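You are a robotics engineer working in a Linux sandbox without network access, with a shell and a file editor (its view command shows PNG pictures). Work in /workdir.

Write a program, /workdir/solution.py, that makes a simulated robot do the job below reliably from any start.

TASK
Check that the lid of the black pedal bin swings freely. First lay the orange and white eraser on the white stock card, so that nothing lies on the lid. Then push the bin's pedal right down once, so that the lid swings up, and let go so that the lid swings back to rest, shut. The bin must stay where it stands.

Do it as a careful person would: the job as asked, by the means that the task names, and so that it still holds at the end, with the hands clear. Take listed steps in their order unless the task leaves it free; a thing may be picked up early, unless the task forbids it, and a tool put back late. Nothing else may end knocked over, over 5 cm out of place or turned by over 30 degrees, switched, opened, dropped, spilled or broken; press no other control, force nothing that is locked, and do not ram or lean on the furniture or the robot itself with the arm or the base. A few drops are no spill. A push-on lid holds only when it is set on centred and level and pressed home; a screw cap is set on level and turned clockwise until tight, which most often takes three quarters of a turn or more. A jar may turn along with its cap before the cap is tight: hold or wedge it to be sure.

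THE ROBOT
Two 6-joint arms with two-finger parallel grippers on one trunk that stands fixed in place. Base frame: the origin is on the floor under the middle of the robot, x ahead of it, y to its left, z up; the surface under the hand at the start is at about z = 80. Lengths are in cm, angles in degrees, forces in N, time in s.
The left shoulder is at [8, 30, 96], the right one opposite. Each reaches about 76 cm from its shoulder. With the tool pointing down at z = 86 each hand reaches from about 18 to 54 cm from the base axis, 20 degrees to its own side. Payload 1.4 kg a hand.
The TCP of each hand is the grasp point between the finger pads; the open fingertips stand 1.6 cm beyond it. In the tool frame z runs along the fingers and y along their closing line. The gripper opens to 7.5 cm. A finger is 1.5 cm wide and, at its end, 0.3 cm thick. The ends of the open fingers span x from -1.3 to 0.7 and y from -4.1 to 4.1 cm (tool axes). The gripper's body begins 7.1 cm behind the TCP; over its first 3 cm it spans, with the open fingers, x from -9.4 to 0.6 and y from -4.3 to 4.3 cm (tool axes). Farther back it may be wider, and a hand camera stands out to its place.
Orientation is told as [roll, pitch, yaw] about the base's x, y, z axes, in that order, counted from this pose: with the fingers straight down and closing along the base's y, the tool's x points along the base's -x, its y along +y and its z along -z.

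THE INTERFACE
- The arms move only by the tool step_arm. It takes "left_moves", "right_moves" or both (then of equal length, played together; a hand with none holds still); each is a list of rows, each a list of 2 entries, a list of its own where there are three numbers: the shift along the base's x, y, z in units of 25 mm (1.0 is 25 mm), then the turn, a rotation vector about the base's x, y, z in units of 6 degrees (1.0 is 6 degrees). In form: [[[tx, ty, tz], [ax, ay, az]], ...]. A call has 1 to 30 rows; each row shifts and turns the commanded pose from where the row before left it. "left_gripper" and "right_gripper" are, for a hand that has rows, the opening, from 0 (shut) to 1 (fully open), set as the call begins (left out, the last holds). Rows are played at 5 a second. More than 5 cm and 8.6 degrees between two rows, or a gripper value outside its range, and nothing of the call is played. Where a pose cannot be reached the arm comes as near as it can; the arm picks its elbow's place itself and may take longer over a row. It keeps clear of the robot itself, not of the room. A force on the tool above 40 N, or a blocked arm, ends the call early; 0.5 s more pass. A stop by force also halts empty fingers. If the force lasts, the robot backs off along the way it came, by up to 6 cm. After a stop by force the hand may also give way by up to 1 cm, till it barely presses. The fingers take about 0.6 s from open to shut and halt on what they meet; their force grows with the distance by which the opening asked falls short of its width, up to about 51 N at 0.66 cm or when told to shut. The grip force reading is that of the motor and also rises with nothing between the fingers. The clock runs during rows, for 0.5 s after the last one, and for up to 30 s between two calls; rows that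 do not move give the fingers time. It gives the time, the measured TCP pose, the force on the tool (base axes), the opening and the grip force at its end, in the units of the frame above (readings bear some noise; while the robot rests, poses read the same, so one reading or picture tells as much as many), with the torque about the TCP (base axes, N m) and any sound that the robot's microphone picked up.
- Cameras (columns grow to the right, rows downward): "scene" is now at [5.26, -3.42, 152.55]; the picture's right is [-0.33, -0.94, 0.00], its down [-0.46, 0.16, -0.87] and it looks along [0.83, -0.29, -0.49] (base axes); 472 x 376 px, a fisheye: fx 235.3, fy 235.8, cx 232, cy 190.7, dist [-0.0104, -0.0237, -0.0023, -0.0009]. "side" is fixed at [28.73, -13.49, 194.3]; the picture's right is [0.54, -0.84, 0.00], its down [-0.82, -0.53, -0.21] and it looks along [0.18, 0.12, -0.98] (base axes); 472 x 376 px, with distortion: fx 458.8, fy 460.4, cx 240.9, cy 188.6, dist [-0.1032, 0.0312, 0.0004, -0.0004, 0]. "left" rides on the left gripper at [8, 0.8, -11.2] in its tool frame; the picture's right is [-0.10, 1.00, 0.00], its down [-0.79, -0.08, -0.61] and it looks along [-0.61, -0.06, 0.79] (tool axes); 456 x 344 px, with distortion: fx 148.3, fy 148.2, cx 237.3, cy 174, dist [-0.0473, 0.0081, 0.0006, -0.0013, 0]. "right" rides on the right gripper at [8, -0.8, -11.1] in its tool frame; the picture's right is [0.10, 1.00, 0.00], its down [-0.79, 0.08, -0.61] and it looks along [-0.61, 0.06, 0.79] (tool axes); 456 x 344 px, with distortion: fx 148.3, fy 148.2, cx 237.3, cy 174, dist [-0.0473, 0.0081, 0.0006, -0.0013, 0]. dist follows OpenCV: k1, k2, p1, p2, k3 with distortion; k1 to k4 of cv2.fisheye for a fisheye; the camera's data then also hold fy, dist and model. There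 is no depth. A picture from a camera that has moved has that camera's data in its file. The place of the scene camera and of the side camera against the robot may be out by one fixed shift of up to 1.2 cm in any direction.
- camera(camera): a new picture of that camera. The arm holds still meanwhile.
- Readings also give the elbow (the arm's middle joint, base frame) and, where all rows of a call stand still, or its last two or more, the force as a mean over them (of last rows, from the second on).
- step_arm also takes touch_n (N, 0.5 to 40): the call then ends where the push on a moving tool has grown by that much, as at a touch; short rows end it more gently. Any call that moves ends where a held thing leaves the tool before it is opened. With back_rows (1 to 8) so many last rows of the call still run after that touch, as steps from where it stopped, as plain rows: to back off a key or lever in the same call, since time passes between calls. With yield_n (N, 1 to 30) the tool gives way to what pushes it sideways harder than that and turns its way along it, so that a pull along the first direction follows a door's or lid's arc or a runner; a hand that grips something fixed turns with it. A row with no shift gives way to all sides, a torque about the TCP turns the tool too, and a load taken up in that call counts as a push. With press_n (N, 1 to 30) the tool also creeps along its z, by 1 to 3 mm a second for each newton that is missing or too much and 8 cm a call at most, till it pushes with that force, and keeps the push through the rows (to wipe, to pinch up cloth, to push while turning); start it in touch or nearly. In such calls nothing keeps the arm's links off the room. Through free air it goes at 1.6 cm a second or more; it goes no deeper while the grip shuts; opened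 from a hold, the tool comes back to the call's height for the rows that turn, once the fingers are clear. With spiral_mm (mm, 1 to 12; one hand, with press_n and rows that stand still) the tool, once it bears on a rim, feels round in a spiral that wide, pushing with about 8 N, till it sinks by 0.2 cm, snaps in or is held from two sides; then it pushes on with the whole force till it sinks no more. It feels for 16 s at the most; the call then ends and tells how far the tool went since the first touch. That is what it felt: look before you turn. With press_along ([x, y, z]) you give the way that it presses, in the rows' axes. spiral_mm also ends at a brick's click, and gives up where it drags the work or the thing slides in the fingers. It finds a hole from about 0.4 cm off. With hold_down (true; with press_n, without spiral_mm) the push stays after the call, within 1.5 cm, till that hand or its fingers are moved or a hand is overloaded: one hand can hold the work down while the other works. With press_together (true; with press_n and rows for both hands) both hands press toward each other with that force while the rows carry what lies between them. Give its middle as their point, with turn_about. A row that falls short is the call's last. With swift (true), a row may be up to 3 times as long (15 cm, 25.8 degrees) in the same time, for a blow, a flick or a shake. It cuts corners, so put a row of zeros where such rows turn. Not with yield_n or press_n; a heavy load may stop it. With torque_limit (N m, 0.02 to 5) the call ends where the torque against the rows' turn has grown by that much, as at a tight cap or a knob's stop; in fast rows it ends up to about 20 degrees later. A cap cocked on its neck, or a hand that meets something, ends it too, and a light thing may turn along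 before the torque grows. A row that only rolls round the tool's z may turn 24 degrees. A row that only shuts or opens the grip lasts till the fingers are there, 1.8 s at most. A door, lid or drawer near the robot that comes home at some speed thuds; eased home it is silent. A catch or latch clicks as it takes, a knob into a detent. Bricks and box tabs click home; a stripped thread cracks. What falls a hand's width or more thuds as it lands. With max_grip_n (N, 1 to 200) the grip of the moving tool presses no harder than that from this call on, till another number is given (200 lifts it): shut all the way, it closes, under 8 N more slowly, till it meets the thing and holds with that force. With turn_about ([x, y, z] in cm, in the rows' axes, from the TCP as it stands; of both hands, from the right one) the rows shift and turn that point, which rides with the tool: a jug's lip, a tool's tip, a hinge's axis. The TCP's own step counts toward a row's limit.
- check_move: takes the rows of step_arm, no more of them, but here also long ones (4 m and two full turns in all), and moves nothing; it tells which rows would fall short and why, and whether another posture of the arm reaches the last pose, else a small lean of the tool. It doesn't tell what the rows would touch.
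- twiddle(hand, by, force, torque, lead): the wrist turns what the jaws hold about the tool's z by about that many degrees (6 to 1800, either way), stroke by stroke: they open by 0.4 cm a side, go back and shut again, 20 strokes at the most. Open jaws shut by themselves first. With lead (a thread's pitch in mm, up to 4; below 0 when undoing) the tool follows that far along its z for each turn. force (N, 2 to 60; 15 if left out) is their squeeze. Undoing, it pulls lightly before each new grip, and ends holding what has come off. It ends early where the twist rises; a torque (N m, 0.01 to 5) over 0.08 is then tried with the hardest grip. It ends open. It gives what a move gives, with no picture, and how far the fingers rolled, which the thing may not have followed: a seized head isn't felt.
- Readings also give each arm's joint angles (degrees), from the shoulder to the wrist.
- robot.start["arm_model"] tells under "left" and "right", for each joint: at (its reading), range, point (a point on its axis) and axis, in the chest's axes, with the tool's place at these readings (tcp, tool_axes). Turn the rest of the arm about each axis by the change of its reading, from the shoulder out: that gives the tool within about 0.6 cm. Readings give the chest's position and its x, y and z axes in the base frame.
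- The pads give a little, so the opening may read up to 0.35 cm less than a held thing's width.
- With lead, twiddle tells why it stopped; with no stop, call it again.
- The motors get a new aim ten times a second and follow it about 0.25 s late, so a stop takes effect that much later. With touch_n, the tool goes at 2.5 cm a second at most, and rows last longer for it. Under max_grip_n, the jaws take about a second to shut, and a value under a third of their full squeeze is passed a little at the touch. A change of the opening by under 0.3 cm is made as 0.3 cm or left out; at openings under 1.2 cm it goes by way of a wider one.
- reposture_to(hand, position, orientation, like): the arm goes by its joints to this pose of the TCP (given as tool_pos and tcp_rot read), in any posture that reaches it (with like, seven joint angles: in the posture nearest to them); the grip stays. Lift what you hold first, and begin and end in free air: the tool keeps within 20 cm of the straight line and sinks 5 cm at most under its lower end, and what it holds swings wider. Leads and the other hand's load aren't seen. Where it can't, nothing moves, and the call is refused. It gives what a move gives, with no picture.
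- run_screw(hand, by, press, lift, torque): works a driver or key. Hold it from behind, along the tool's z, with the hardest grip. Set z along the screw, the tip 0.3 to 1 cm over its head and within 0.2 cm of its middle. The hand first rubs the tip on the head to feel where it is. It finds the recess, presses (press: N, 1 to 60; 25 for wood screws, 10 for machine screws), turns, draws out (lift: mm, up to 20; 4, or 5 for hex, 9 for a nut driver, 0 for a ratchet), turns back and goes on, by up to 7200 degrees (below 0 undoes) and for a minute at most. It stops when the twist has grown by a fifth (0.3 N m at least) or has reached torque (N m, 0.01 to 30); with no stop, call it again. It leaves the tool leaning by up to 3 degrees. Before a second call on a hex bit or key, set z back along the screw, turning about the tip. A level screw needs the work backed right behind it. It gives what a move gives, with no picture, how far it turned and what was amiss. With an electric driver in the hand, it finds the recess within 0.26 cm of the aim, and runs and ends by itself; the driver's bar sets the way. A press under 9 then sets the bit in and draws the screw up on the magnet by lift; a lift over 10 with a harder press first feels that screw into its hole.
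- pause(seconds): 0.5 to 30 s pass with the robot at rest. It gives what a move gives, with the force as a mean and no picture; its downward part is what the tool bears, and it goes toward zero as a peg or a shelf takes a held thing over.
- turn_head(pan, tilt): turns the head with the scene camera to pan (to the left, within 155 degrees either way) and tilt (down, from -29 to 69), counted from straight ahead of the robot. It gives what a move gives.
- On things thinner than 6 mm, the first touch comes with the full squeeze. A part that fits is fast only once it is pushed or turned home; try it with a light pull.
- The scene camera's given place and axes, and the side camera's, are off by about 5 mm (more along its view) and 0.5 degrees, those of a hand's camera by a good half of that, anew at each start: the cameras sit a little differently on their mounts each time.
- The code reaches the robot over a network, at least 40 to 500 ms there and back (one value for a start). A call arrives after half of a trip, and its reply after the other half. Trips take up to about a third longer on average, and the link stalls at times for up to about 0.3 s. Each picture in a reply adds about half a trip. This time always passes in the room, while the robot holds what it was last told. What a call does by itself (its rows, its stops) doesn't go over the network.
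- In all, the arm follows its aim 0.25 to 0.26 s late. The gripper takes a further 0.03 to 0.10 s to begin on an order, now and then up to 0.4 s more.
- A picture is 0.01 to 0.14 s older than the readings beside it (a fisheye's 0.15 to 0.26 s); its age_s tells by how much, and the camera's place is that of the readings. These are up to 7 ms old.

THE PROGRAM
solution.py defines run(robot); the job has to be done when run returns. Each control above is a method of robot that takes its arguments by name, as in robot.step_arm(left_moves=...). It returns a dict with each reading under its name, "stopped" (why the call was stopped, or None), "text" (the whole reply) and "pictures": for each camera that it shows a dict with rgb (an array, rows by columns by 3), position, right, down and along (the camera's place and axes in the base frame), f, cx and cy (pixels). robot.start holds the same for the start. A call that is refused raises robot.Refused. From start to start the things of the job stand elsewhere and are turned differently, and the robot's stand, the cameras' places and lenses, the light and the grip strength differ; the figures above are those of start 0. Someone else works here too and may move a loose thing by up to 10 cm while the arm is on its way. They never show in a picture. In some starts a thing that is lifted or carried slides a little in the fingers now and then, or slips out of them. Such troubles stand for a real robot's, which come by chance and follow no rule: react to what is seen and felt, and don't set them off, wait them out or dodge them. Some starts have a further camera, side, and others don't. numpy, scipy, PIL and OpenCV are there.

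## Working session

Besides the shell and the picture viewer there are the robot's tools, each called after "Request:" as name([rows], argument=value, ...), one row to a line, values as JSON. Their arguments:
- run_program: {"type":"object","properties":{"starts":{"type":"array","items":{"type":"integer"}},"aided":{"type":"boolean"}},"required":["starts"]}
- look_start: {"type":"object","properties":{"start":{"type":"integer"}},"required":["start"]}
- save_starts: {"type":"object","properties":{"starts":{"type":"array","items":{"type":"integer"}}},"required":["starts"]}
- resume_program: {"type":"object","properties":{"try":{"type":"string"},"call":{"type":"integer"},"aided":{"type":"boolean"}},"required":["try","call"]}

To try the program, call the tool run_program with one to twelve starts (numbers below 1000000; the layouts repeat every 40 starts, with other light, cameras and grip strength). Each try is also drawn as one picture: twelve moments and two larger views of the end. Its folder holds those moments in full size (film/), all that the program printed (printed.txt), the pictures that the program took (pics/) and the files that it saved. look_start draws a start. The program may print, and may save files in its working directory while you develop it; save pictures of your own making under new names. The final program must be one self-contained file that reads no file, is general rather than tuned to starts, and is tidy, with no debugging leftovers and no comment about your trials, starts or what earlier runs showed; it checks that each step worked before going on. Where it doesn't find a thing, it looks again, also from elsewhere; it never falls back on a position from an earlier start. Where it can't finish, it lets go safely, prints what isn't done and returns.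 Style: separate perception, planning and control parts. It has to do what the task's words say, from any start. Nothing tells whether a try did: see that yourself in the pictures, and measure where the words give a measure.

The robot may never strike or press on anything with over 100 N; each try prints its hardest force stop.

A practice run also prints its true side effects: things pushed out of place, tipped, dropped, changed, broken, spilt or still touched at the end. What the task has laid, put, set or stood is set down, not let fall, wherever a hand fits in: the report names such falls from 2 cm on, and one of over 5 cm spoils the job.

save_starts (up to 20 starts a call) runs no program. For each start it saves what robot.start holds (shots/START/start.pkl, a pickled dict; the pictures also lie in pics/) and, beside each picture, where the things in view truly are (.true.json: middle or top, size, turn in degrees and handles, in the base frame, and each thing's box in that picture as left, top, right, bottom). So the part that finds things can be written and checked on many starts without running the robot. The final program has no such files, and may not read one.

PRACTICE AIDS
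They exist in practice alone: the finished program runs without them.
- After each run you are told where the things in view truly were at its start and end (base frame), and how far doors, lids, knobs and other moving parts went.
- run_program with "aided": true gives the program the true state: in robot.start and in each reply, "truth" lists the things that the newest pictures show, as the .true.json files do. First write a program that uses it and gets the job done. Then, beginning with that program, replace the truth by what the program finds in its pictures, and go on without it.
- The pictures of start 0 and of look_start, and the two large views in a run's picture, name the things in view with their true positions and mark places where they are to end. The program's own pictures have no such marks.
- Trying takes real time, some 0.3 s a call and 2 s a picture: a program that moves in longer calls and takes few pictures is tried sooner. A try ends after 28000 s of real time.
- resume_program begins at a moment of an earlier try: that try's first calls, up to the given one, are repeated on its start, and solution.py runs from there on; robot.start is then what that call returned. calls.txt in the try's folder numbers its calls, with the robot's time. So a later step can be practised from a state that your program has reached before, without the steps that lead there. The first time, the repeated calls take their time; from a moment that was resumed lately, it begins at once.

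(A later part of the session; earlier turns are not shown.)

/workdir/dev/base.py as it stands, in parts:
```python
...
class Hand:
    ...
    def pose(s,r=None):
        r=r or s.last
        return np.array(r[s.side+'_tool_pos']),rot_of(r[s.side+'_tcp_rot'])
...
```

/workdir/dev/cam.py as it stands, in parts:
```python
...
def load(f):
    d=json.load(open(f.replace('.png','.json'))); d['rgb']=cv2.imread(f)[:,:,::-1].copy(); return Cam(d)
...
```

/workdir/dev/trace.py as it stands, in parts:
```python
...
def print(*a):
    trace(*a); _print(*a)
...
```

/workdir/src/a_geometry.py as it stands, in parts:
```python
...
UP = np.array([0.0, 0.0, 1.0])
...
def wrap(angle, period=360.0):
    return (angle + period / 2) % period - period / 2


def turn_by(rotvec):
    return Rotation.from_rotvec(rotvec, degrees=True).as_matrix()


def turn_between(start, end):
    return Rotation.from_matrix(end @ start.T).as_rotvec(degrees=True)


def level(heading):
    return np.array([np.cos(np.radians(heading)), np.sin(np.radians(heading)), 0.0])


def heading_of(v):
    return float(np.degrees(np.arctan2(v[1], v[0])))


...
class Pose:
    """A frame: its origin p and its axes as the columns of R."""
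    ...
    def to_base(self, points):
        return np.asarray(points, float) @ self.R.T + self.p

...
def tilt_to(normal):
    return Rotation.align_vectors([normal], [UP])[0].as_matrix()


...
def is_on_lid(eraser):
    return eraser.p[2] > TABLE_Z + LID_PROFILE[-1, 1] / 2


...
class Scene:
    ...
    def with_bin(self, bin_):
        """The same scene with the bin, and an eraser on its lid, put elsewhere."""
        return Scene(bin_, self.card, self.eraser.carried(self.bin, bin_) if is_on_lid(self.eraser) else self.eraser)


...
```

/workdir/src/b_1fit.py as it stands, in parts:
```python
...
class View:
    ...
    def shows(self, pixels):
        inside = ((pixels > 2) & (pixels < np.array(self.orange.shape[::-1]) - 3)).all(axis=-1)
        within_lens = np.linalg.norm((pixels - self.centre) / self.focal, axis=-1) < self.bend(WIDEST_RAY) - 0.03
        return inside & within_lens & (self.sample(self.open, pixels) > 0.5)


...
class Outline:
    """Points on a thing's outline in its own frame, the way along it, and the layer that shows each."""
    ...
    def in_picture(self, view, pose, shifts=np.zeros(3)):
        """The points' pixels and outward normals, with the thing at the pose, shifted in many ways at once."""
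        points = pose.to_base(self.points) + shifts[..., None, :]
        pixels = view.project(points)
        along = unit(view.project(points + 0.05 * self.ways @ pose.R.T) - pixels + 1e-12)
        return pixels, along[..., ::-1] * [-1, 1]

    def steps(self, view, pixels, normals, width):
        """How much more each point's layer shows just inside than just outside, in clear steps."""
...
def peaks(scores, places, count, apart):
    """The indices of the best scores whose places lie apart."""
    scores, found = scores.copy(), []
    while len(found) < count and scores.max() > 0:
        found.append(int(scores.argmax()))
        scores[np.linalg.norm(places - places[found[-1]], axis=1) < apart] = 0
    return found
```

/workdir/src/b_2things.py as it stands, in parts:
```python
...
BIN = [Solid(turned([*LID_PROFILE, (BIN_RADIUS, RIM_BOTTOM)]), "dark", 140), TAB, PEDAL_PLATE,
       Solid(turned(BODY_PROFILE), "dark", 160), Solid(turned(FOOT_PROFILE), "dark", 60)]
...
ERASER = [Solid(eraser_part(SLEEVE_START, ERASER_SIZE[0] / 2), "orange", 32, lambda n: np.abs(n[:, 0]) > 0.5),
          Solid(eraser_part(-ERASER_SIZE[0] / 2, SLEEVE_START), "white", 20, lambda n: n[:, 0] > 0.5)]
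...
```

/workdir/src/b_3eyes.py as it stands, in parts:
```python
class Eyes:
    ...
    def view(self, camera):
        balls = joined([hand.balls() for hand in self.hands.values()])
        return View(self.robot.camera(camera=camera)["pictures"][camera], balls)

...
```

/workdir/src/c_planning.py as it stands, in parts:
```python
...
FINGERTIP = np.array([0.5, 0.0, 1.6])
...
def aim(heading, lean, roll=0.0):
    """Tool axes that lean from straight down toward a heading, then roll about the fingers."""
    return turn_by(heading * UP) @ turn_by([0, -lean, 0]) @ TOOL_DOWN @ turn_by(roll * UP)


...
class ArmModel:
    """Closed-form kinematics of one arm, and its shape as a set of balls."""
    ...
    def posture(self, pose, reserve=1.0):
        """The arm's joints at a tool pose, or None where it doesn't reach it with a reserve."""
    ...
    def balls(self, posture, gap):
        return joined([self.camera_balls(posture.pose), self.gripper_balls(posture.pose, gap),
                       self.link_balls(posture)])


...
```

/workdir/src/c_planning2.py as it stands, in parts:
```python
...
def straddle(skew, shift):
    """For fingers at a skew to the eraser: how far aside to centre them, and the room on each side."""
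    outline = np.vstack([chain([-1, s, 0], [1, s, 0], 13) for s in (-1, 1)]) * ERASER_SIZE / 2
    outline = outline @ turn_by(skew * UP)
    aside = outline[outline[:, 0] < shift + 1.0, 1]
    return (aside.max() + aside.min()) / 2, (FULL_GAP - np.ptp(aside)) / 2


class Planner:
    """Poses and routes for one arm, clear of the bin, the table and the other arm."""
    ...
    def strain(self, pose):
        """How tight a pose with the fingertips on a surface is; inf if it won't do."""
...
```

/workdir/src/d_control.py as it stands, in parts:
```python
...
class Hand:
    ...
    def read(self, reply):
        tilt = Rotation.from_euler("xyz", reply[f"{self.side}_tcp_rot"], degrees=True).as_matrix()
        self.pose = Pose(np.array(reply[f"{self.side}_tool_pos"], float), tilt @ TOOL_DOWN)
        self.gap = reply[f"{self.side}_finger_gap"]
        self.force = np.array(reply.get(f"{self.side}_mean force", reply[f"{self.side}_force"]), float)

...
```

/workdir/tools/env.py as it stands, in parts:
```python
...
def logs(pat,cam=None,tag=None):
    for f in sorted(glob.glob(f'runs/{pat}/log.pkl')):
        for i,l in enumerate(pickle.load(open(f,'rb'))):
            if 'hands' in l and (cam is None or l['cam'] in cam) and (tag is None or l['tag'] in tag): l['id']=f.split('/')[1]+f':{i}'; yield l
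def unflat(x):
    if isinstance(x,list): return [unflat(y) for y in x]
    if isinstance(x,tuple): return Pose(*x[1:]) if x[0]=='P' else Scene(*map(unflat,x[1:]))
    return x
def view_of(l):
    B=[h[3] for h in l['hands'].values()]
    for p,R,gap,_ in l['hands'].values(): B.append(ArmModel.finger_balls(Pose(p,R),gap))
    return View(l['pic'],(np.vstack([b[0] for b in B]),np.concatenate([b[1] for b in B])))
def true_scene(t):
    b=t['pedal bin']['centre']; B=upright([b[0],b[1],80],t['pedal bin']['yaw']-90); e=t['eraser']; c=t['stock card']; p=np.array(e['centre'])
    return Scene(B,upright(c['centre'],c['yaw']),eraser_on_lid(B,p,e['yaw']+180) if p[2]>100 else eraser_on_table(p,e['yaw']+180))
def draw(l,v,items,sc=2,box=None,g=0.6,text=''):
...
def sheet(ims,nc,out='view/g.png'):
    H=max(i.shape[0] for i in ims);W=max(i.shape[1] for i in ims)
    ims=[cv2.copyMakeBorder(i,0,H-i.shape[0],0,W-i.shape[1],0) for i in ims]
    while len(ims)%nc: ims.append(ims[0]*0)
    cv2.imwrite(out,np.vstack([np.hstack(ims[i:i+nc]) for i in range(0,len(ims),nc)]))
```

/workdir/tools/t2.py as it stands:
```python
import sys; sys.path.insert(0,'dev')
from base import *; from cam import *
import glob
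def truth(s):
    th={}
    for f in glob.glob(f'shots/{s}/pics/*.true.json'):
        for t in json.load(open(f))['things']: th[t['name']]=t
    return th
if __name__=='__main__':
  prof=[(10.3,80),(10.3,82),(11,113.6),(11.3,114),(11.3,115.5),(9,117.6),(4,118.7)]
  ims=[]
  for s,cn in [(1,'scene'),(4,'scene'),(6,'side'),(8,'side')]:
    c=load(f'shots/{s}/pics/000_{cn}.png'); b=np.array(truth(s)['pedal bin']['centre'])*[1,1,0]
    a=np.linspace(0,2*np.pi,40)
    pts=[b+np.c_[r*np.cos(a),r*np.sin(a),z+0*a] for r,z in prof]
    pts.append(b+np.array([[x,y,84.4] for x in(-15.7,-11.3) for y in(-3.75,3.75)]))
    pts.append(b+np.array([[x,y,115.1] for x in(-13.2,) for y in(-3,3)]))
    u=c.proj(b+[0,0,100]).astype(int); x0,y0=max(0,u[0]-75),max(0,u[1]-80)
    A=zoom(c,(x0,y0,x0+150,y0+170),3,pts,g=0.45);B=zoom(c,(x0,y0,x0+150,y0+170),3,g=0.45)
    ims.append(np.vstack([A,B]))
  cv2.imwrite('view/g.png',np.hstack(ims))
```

View /workdir/view/g.png

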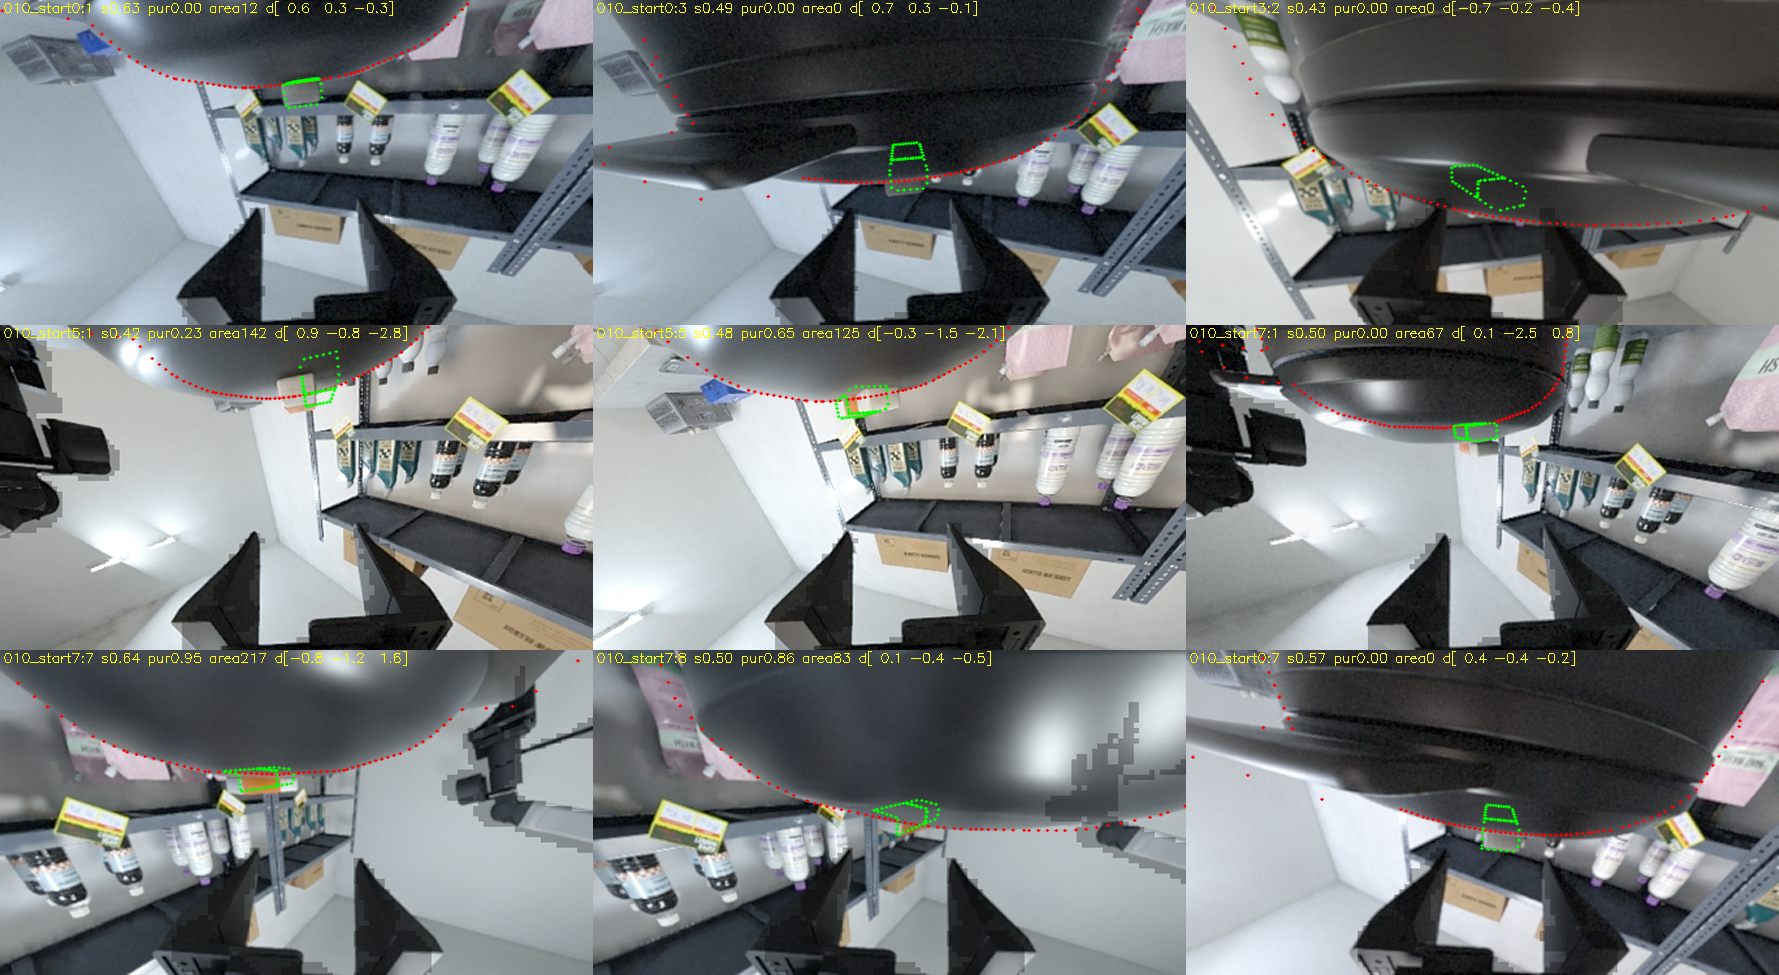

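```bash
cd /workdir; cat > tools/p2.py <<'E'
exec(open('tools/env.py').read())
from t2 import truth
from multiprocessing import Pool
def bite(skew,shift):
    if abs(skew)>60: return shift+1.1
    a=np.radians(abs(skew)); return shift+3.1*np.cos(a)-1.1*np.sin(a)
st=pickle.load(open('shots/0/start.pkl','rb')); A={k:ArmModel(st,k) for k in('left','right')}
rest={k:A[k].balls(A[k].posture(A[k].rest),7.5) for k in A}
def options(S):
    out=[]
    for k,o in(('left','right'),('right','left')):
        P=Planner(A[k],S.bin,rest[o]); e=S.eraser
        slope,radial=tilt_to(e.R[:,2]),heading_of(e.p-A[k].base); ground=e.to_base([0,0,-0.6])
        for skew,flip in product([*range(-45,46,9),90],(0,180)):
            h=wrap(e.yaw+skew+flip)
            if abs(wrap(h-radial))>65: continue
            for shift in (0.8,0.3,-0.2,-0.6,-1.1):
                aside,room=straddle(skew,shift); tip=ground+slope@(shift*level(h)+aside*level(h+90))
                c=min((P.strain(Pose(tip-(ax:=slope@aim(h,l))@FINGERTIP,ax)),l) for l in range(53,90,3))
                if np.isfinite(c[0]): out.append((k[0],skew,shift,round(bite(skew,shift),1),round(c[0],1),c[1]))
    return out
def one(s):
    S=true_scene(truth(s)); O=options(S)
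    def best(f): 
        x=[o for o in O if f(o)]; return min(x,key=lambda o:o[4]+0.4*max(0,3-o[3])) if x else None
    f=lambda o:'-'.ljust(24) if o is None else f'{o[0]} k{o[1]:3} b{o[3]:4.1f} c{o[4]:3.1f} l{o[5]}'.ljust(24)
    return f'{s:2} {S.bin.p[:2]} {(S.eraser.p-S.bin.p)[:2].round(1)} y{wrap(S.eraser.yaw,180):.0f}'.ljust(38)+f(best(lambda o:abs(o[1])<=18 and o[3]>=1.5))+f(best(lambda o:18<abs(o[1])<60))+f(best(lambda o:o[1]==90 and o[3]>1))
with Pool(2) as p: print('\n'.join(p.map(one,range(30))))
E
python3 tools/p2.py; python3 - <<'E'
exec(open('/workdir/tools/env.py').read())
l=list(logs('010_start7'))[1]; print(l['truth']['eraser'],l['truth']['pedal bin'],l['truth']['pedal bin lid'],l['seen'])
E
```

```text
 0 [ 60. -10.] [-2.   1.4] y-25       l k-18 b 3.4 c0.0 l86   l k-27 b 3.1 c0.0 l86   r k 90 b 1.4 c0.9 l80   
 1 [ 55. -10.] [ 0.2 -2.3] y71        r k-18 b 3.4 c0.0 l71   r k-27 b 3.1 c0.0 l68   -                       
 2 [ 50. -15.] [ 1.7 -2.8] y1         r k 18 b 3.4 c0.0 l62   r k 27 b 3.1 c0.0 l62   -                       
 3 [60. -5.] [ 1.3 -2.9] y-24         r k 18 b 1.5 c2.5 l83   r k 45 b 1.7 c0.0 l77   r k 90 b 1.9 c0.0 l89   
 4 [ 55. -10.] [-0.3 -2.1] y-77       r k-18 b 3.4 c0.9 l89   r k-27 b 3.1 c0.1 l83   r k 90 b 1.9 c0.3 l62   
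 5 [ 55. -10.] [-0.3  2.6] y-53       l k-18 b 3.4 c0.0 l86   l k-27 b 3.1 c0.0 l89   r k 90 b 1.4 c0.4 l68   
 6 [ 55. -10.] [-2.  -1.5] y-4        r k -9 b 3.2 c0.0 l68   r k 27 b 3.1 c0.0 l62   r k 90 b 1.9 c0.7 l86   
 7 [ 55. -15.] [2.8 1.6] y-81         l k 18 b 2.0 c0.8 l89   l k 27 b 1.2 c0.3 l89   r k 90 b 1.9 c3.9 l68   
 8 [ 60. -10.] [-0.2  0.7] y21        r k  9 b 3.2 c0.0 l74   r k 27 b 2.1 c0.0 l80   l k 90 b 1.4 c1.9 l89   
 9 [ 60. -10.] [ 1.7 -0.2] y-2        r k 18 b 2.4 c2.6 l86   r k 36 b 0.8 c0.0 l80   -                       
10 [ 50. -10.] [-0.1 -1.1] y-36       l k  0 b 2.9 c0.1 l80   r k 36 b 2.7 c0.4 l59   r k 90 b 1.9 c0.0 l65   
11 [ 50. -10.] [ 2.8 -1.2] y67        r k -9 b 3.2 c0.0 l74   r k-27 b 2.6 c0.0 l68   -                       
12 [ 60. -10.] [ 1.6 -0.6] y-30       r k  0 b 2.0 c1.8 l89   r k 45 b 1.7 c2.6 l86   r k 90 b 1.4 c1.2 l86   
13 [ 60. -15.] [ 3.9 -1.2] y89        -                       r k-36 b 0.8 c0.3 l86   -                       
14 [ 60. -10.] [ 1.4 -0.2] y14        r k 18 b 2.0 c0.1 l77   r k 27 b 1.7 c0.0 l80   -                       
15 [ 55. -10.] [-0.5 -2.6] y-62       l k 18 b 1.5 c0.6 l83   r k-45 b 2.2 c0.0 l80   r k 90 b 1.9 c0.0 l65   
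16 [ 60. -10.] [ 1.1 -1.6] y-88       r k-18 b 2.4 c0.3 l89   r k-36 b 2.2 c0.0 l83   -                       
17 [60. -5.] [0.8 2. ] y42            r k -9 b 1.8 c0.3 l80   r k-45 b 0.3 c1.5 l83   l k 90 b 1.4 c0.1 l86   
18 [ 60. -15.] [ 1.5 -0.1] y47        r k -9 b 2.3 c0.1 l80   r k-27 b 1.2 c0.3 l74   -                       
19 [55. -5.] [1.  3.9] y6             l k-18 b 2.9 c0.0 l80   l k-27 b 3.1 c0.0 l77   l k 90 b 1.9 c0.1 l89   
20 [55. -5.] [-3.4 -0.6] y-71         l k  0 b 3.4 c0.0 l80   l k 27 b 3.1 c0.0 l74   r k 90 b 1.9 c0.0 l62   
21 [ 60. -10.] [-2.2 -1.4] y-27       r k 18 b 2.9 c0.0 l71   r k 27 b 2.6 c0.0 l68   r k 90 b 1.9 c0.0 l80   
22 [60. -5.] [0.5 2.7] y-17           l k-18 b 3.4 c0.0 l83   l k-27 b 3.1 c0.0 l83   -                       
23 [ 55. -10.] [-0.9  0.3] y-20       l k -9 b 3.2 c0.0 l80   l k-27 b 2.6 c0.0 l80   r k 90 b 1.4 c0.2 l77   
24 [50. -5.] [-1.   2.6] y-88         l k  0 b 3.9 c0.0 l80   l k 27 b 3.1 c0.0 l68   r k 90 b 1.4 c0.7 l68   
25 [ 50. -10.] [ 2.  -2.3] y-16       r k 18 b 2.9 c0.9 l59   r k 36 b 2.7 c0.0 l65   r k 90 b 1.9 c0.0 l80   
26 [55. -5.] [1.3 0.9] y13            r k 18 b 2.0 c0.1 l74   r k 27 b 1.7 c0.2 l74   l k 90 b 1.4 c1.0 l86   
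27 [ 55. -15.] [-0.1  2.6] y-58       l k -9 b 3.7 c0.0 l89   r k 27 b 3.1 c0.0 l80   r k 90 b 1.4 c0.5 l65   
28 [ 55. -10.] [1.9 2.9] y-7          l k-18 b 2.4 c0.1 l83   l k-36 b 2.7 c0.2 l83   -                       
29 [ 55. -10.] [-0.7  0.9] y50        r k-18 b 3.4 c0.0 l68   r k-27 b 2.1 c0.0 l65   l k 90 b 1.9 c0.0 l80   
{'name': 'eraser', 'centre': [57.8, -13.4, 119.4], 'size': [6.2, 2.2, 1.2], 'yaw': 99.0, 'tilt': 4, 'foot_top_z': [118.6, 120.1]} {'name': 'pedal bin', 'centre': [55.0, -15.0, 97.2], 'size': [22.0, 22.0, 34.5], 'yaw': -90.0, 'tilt': 0, 'foot_top_z': [80.0, 114.5]} {'name': 'pedal bin lid', 'centre': [54.9, -15.0, 116.3], 'handles': [[42.8, -15.0, 115.1]], 'moves': 'turns', 'axis': [0.0, 1.0, 0.0], 'pivot': [66.0, -15.0, 114.9], 'now': -0.0, 'shut_open': [0.0, 94.0]} ['eraser', 'stock card', 'pedal', 'pedal bin lid', 'pedal bin', 'rubber stamp', 'ink pad']
```

```bash
cd /workdir; cat > tools/x1.py <<'E'
exec(open('tools/env.py').read())
def sharpness(self,view,pixels,normals):
    sideways=normals[...,::-1]*[1,-1]
    fine=sum(self.steps(view,pixels+k*sideways,normals,1.0) for k in(-2,0,2))/3
    sharp=np.clip(np.abs(fine)-0.3*np.abs(self.steps(view,pixels,normals,4.0))-0.02,0,None)
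    return sharp/(sharp+0.08)*np.where(fine>0,1,0.7)*view.shows(pixels)
Outline.sharpness=sharpness
def search(view,solids,pose,slack,anchor,behind=None,draws=4000,keep=8):
    slack=np.array(slack,float); rng=np.random.default_rng(0)
    def moved(c):
        turn=turn_by(anchor.R@(c[3:]*slack[3:]))
        return Pose(anchor.p+turn@(pose.p-anchor.p)+anchor.R@(c[:3]*slack[:3]),turn@pose.R)
    def table(c,reach):
        o=Outline.of(solids,moved(c),view,behind); px,n=o.in_picture(view,moved(c))
        sl=np.array([((o.in_picture(view,moved(c+0.01*a))[0]-px)*n).sum(1) for a in np.eye(6)]).T/0.01
        off=np.arange(-reach,reach+0.1,0.5 if reach<10 else 1)
        return o.sharpness(view,px+off[:,None,None]*n,n),off,sl,view.shows(px)
    def merit(c):
        T,off,sl,sh=table(c,1); return T.max(0).sum()/(sh.sum()+0.3*(~sh).sum())-0.006*c@c
    T,off,sl,sh=table(np.zeros(6),50)
    sig=np.linalg.norm(sl,axis=1)
    pk=(T>=ndimage.maximum_filter1d(T,5,axis=0))*T**2*np.exp(-0.5*(off[:,None]/(1.5*sig+1))**2)
    pick=rng.choice(pk.size,(draws,4),p=pk.ravel()/pk.sum()); o,i=np.unravel_index(pick,pk.shape)
    J=sl[i]; H=J.transpose(0,2,1)
    C=(H@np.linalg.solve(J@H+2*np.eye(4),off[o][...,None]))[...,0]
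    wide=ndimage.maximum_filter1d(T,3,axis=0); wide=ndimage.gaussian_filter1d(wide,1,axis=0)
    idx=np.clip(np.rint(C@sl.T+50).astype(int),0,100)
    sc=wide[idx,np.arange(len(sl))].sum(1)/(sh.sum()+0.3*(~sh).sum())-0.006*(C*C).sum(1)
    out=[]
    for k in peaks(sc+1,(C@sl[sh].T)/np.sqrt(sh.sum()),keep,3.0):
        c=C[k].copy()
        for reach in(6,4,3,2,2):
            T,of,s,_=table(c,reach); w=T*(1-0.4*(of[:,None]/reach)**2); b=w.argmax(0); e=np.arange(len(b))
            crest=np.clip(T-0.7*T[b,e],0,None)*(np.abs(of[:,None]-of[b])<1.6); miss=(crest*of[:,None]).sum(0)/(crest.sum(0)+1e-9); tr=T[b,e]**2
            st=np.zeros(6)
            for tol in(1,0.5,0.35):
                W=s.T*(0.5*tr/(1+((miss-s@st)/(tol*reach))**2)**2/(1+(0.2*reach)**2))
                st=np.linalg.solve(W@s+np.eye(6),W@miss-c)
            c+=st
        out.append((merit(c),c))
    out.sort(key=lambda x:-x[0])
    return moved(out[0][1]),out
if __name__=='__main__':
    L=[l for l in logs(sys.argv[1],('left','right'),('look_at_eraser',)) if is_on_lid(unflat(l['args'])[0].eraser)]
    from multiprocessing import Pool
    def one(k):
        l=L[k]; v=view_of(l); S,sp=unflat(l['args']); t0=time.time()
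        B,out=search(v,BIN,S.bin,[1.5]*3+[3]*3 if sp>2 else [0.8]*3+[2]*3,Pose(S.eraser.p,np.eye(3)))
        S2=S.with_bin(B); txt=f"{l['id'][4:]} {sp:.0f} m{out[0][0]:.2f} {(S2.eraser.p-true_scene(l['truth']).eraser.p).round(1)}"
        print(txt,turn_between(turn_by(180*UP),B.R).round(1),np.round([o[0] for o in out[1:4]],2),round(time.time()-t0,1))
        return draw(l,v,[(BIN,B,(0,0,255)),(ERASER,S2.eraser,(0,255,0))],1,(0,0,456,200),text=txt)
    with Pool(2) as p: ims=p.map(one,range(len(L)),1)
    sheet(ims[:28],4)
E
python3 tools/x1.py '0[01][09]*' | sort
```

```text
start0:1 4 m0.51 [-0.   0.4 -0.3] [0.1 0.8 0.2] [0.51 0.5  0.5 ] 0.2
start0:3 1 m0.53 [ 1.3  0.5 -0.3] [1.1 4.7 2.5] [0.51 0.5  0.49] 0.3
start0:6 4 m0.45 [-0.4  0.9  1.1] [1.1 1.9 0.2] [0.45 0.44 0.44] 0.3
start0:7 1 m0.45 [-0.6  0.3  1.6] [ 2.  -1.4 -0.1] [0.43 0.42 0.42] 0.3
start1:1 4 m0.39 [ 1.3  0.4 -1.5] [-1.6  6.1 -0.9] [0.39 0.39 0.38] 0.3
start1:2 1 m0.47 [ 1.2  0.6 -1.5] [-3.5  6.2 -1.1] [0.47 0.37 0.36] 0.3
start2:1 4 m0.58 [ 0.8 -0.8 -1.9] [-2.5  3.8 -0.5] [0.58 0.58 0.57] 0.3
start2:2 1 m0.55 [ 0.9 -0.8 -1.2] [-2.9  5.6  0.2] [0.55 0.54 0.53] 0.3
start3:1 4 m0.35 [ 2.9 -0.9  2.7] [ 0.   0.8 -0.1] [0.34 0.34 0.34] 0.2
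start3:2 1 m0.46 [ 1.4  0.2 -0.8] [-2.   4.   0.2] [0.45 0.44 0.44] 0.3
start3:5 4 m0.49 [ 1.  -0.8 -1.1] [-0.9  5.   0.3] [0.49 0.49 0.46] 0.3
start3:6 1 m0.41 [ 1.   0.1 -1. ] [-1.   4.9  0.2] [0.4  0.4  0.39] 0.3
start4:1 4 m0.42 [ 0.4 -0.5  2.2] [ 0.2 -0.9  0.8] [0.41 0.41 0.41] 0.3
start4:2 1 m0.43 [ 0.  -0.3  2. ] [-0.3 -0.9  1.2] [0.43 0.41 0.4 ] 0.3
start4:4 4 m0.61 [ 0.8  0.8 -0.6] [ 0.2  2.7 -0.7] [0.6  0.6  0.57] 0.3
start4:5 1 m0.43 [ 0.6 -0.8 -0.7] [ 1.2  4.9 -0.1] [0.42 0.37 0.34] 0.3
start5:1 4 m0.37 [-0.3  0.9 -2. ] [-0.3  3.6  0.1] [0.37 0.36 0.36] 0.2
start5:3 4 m0.36 [-0.3  1.  -2. ] [-0.5  3.8  0.2] [0.35 0.35 0.34] 0.3
start5:5 4 m0.35 [ 0.1  0.8 -2. ] [-0.3  1.8  0. ] [0.34 0.34 0.29] 0.2
start5:6 1 m0.45 [ 1.4  0.5 -1.9] [3.2 4.2 0.2] [0.44 0.43 0.4 ] 0.3
start6:1 4 m0.54 [ 1.2 -0.8 -1.3] [0.4 3.8 0.5] [0.54 0.54 0.49] 0.2
start6:2 1 m0.44 [ 0.7 -0.4 -1. ] [-0.6  5.   0.9] [0.43 0.42 0.42] 0.2
start7:1 4 m0.48 [ 0.3 -0.5  1.9] [ 1.6 -0.9  0.3] [0.46 0.44 0.44] 0.3
start7:3 4 m0.49 [ 0.3 -0.4  1.9] [ 1.6 -0.7  0.6] [0.49 0.48 0.45] 0.3
start7:5 4 m0.48 [0.7 0.8 1.7] [0.8 0.8 0.2] [0.48 0.48 0.48] 0.3
start7:7 4 m0.41 [-0.5 -0.4  1.7] [-3.9 -1.  -0.1] [0.41 0.41 0.4 ] 0.3
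start7:8 1 m0.46 [-0.1 -0.2  1.9] [-2.4 -1.7  0.1] [0.45 0.45 0.44] 0.2
```

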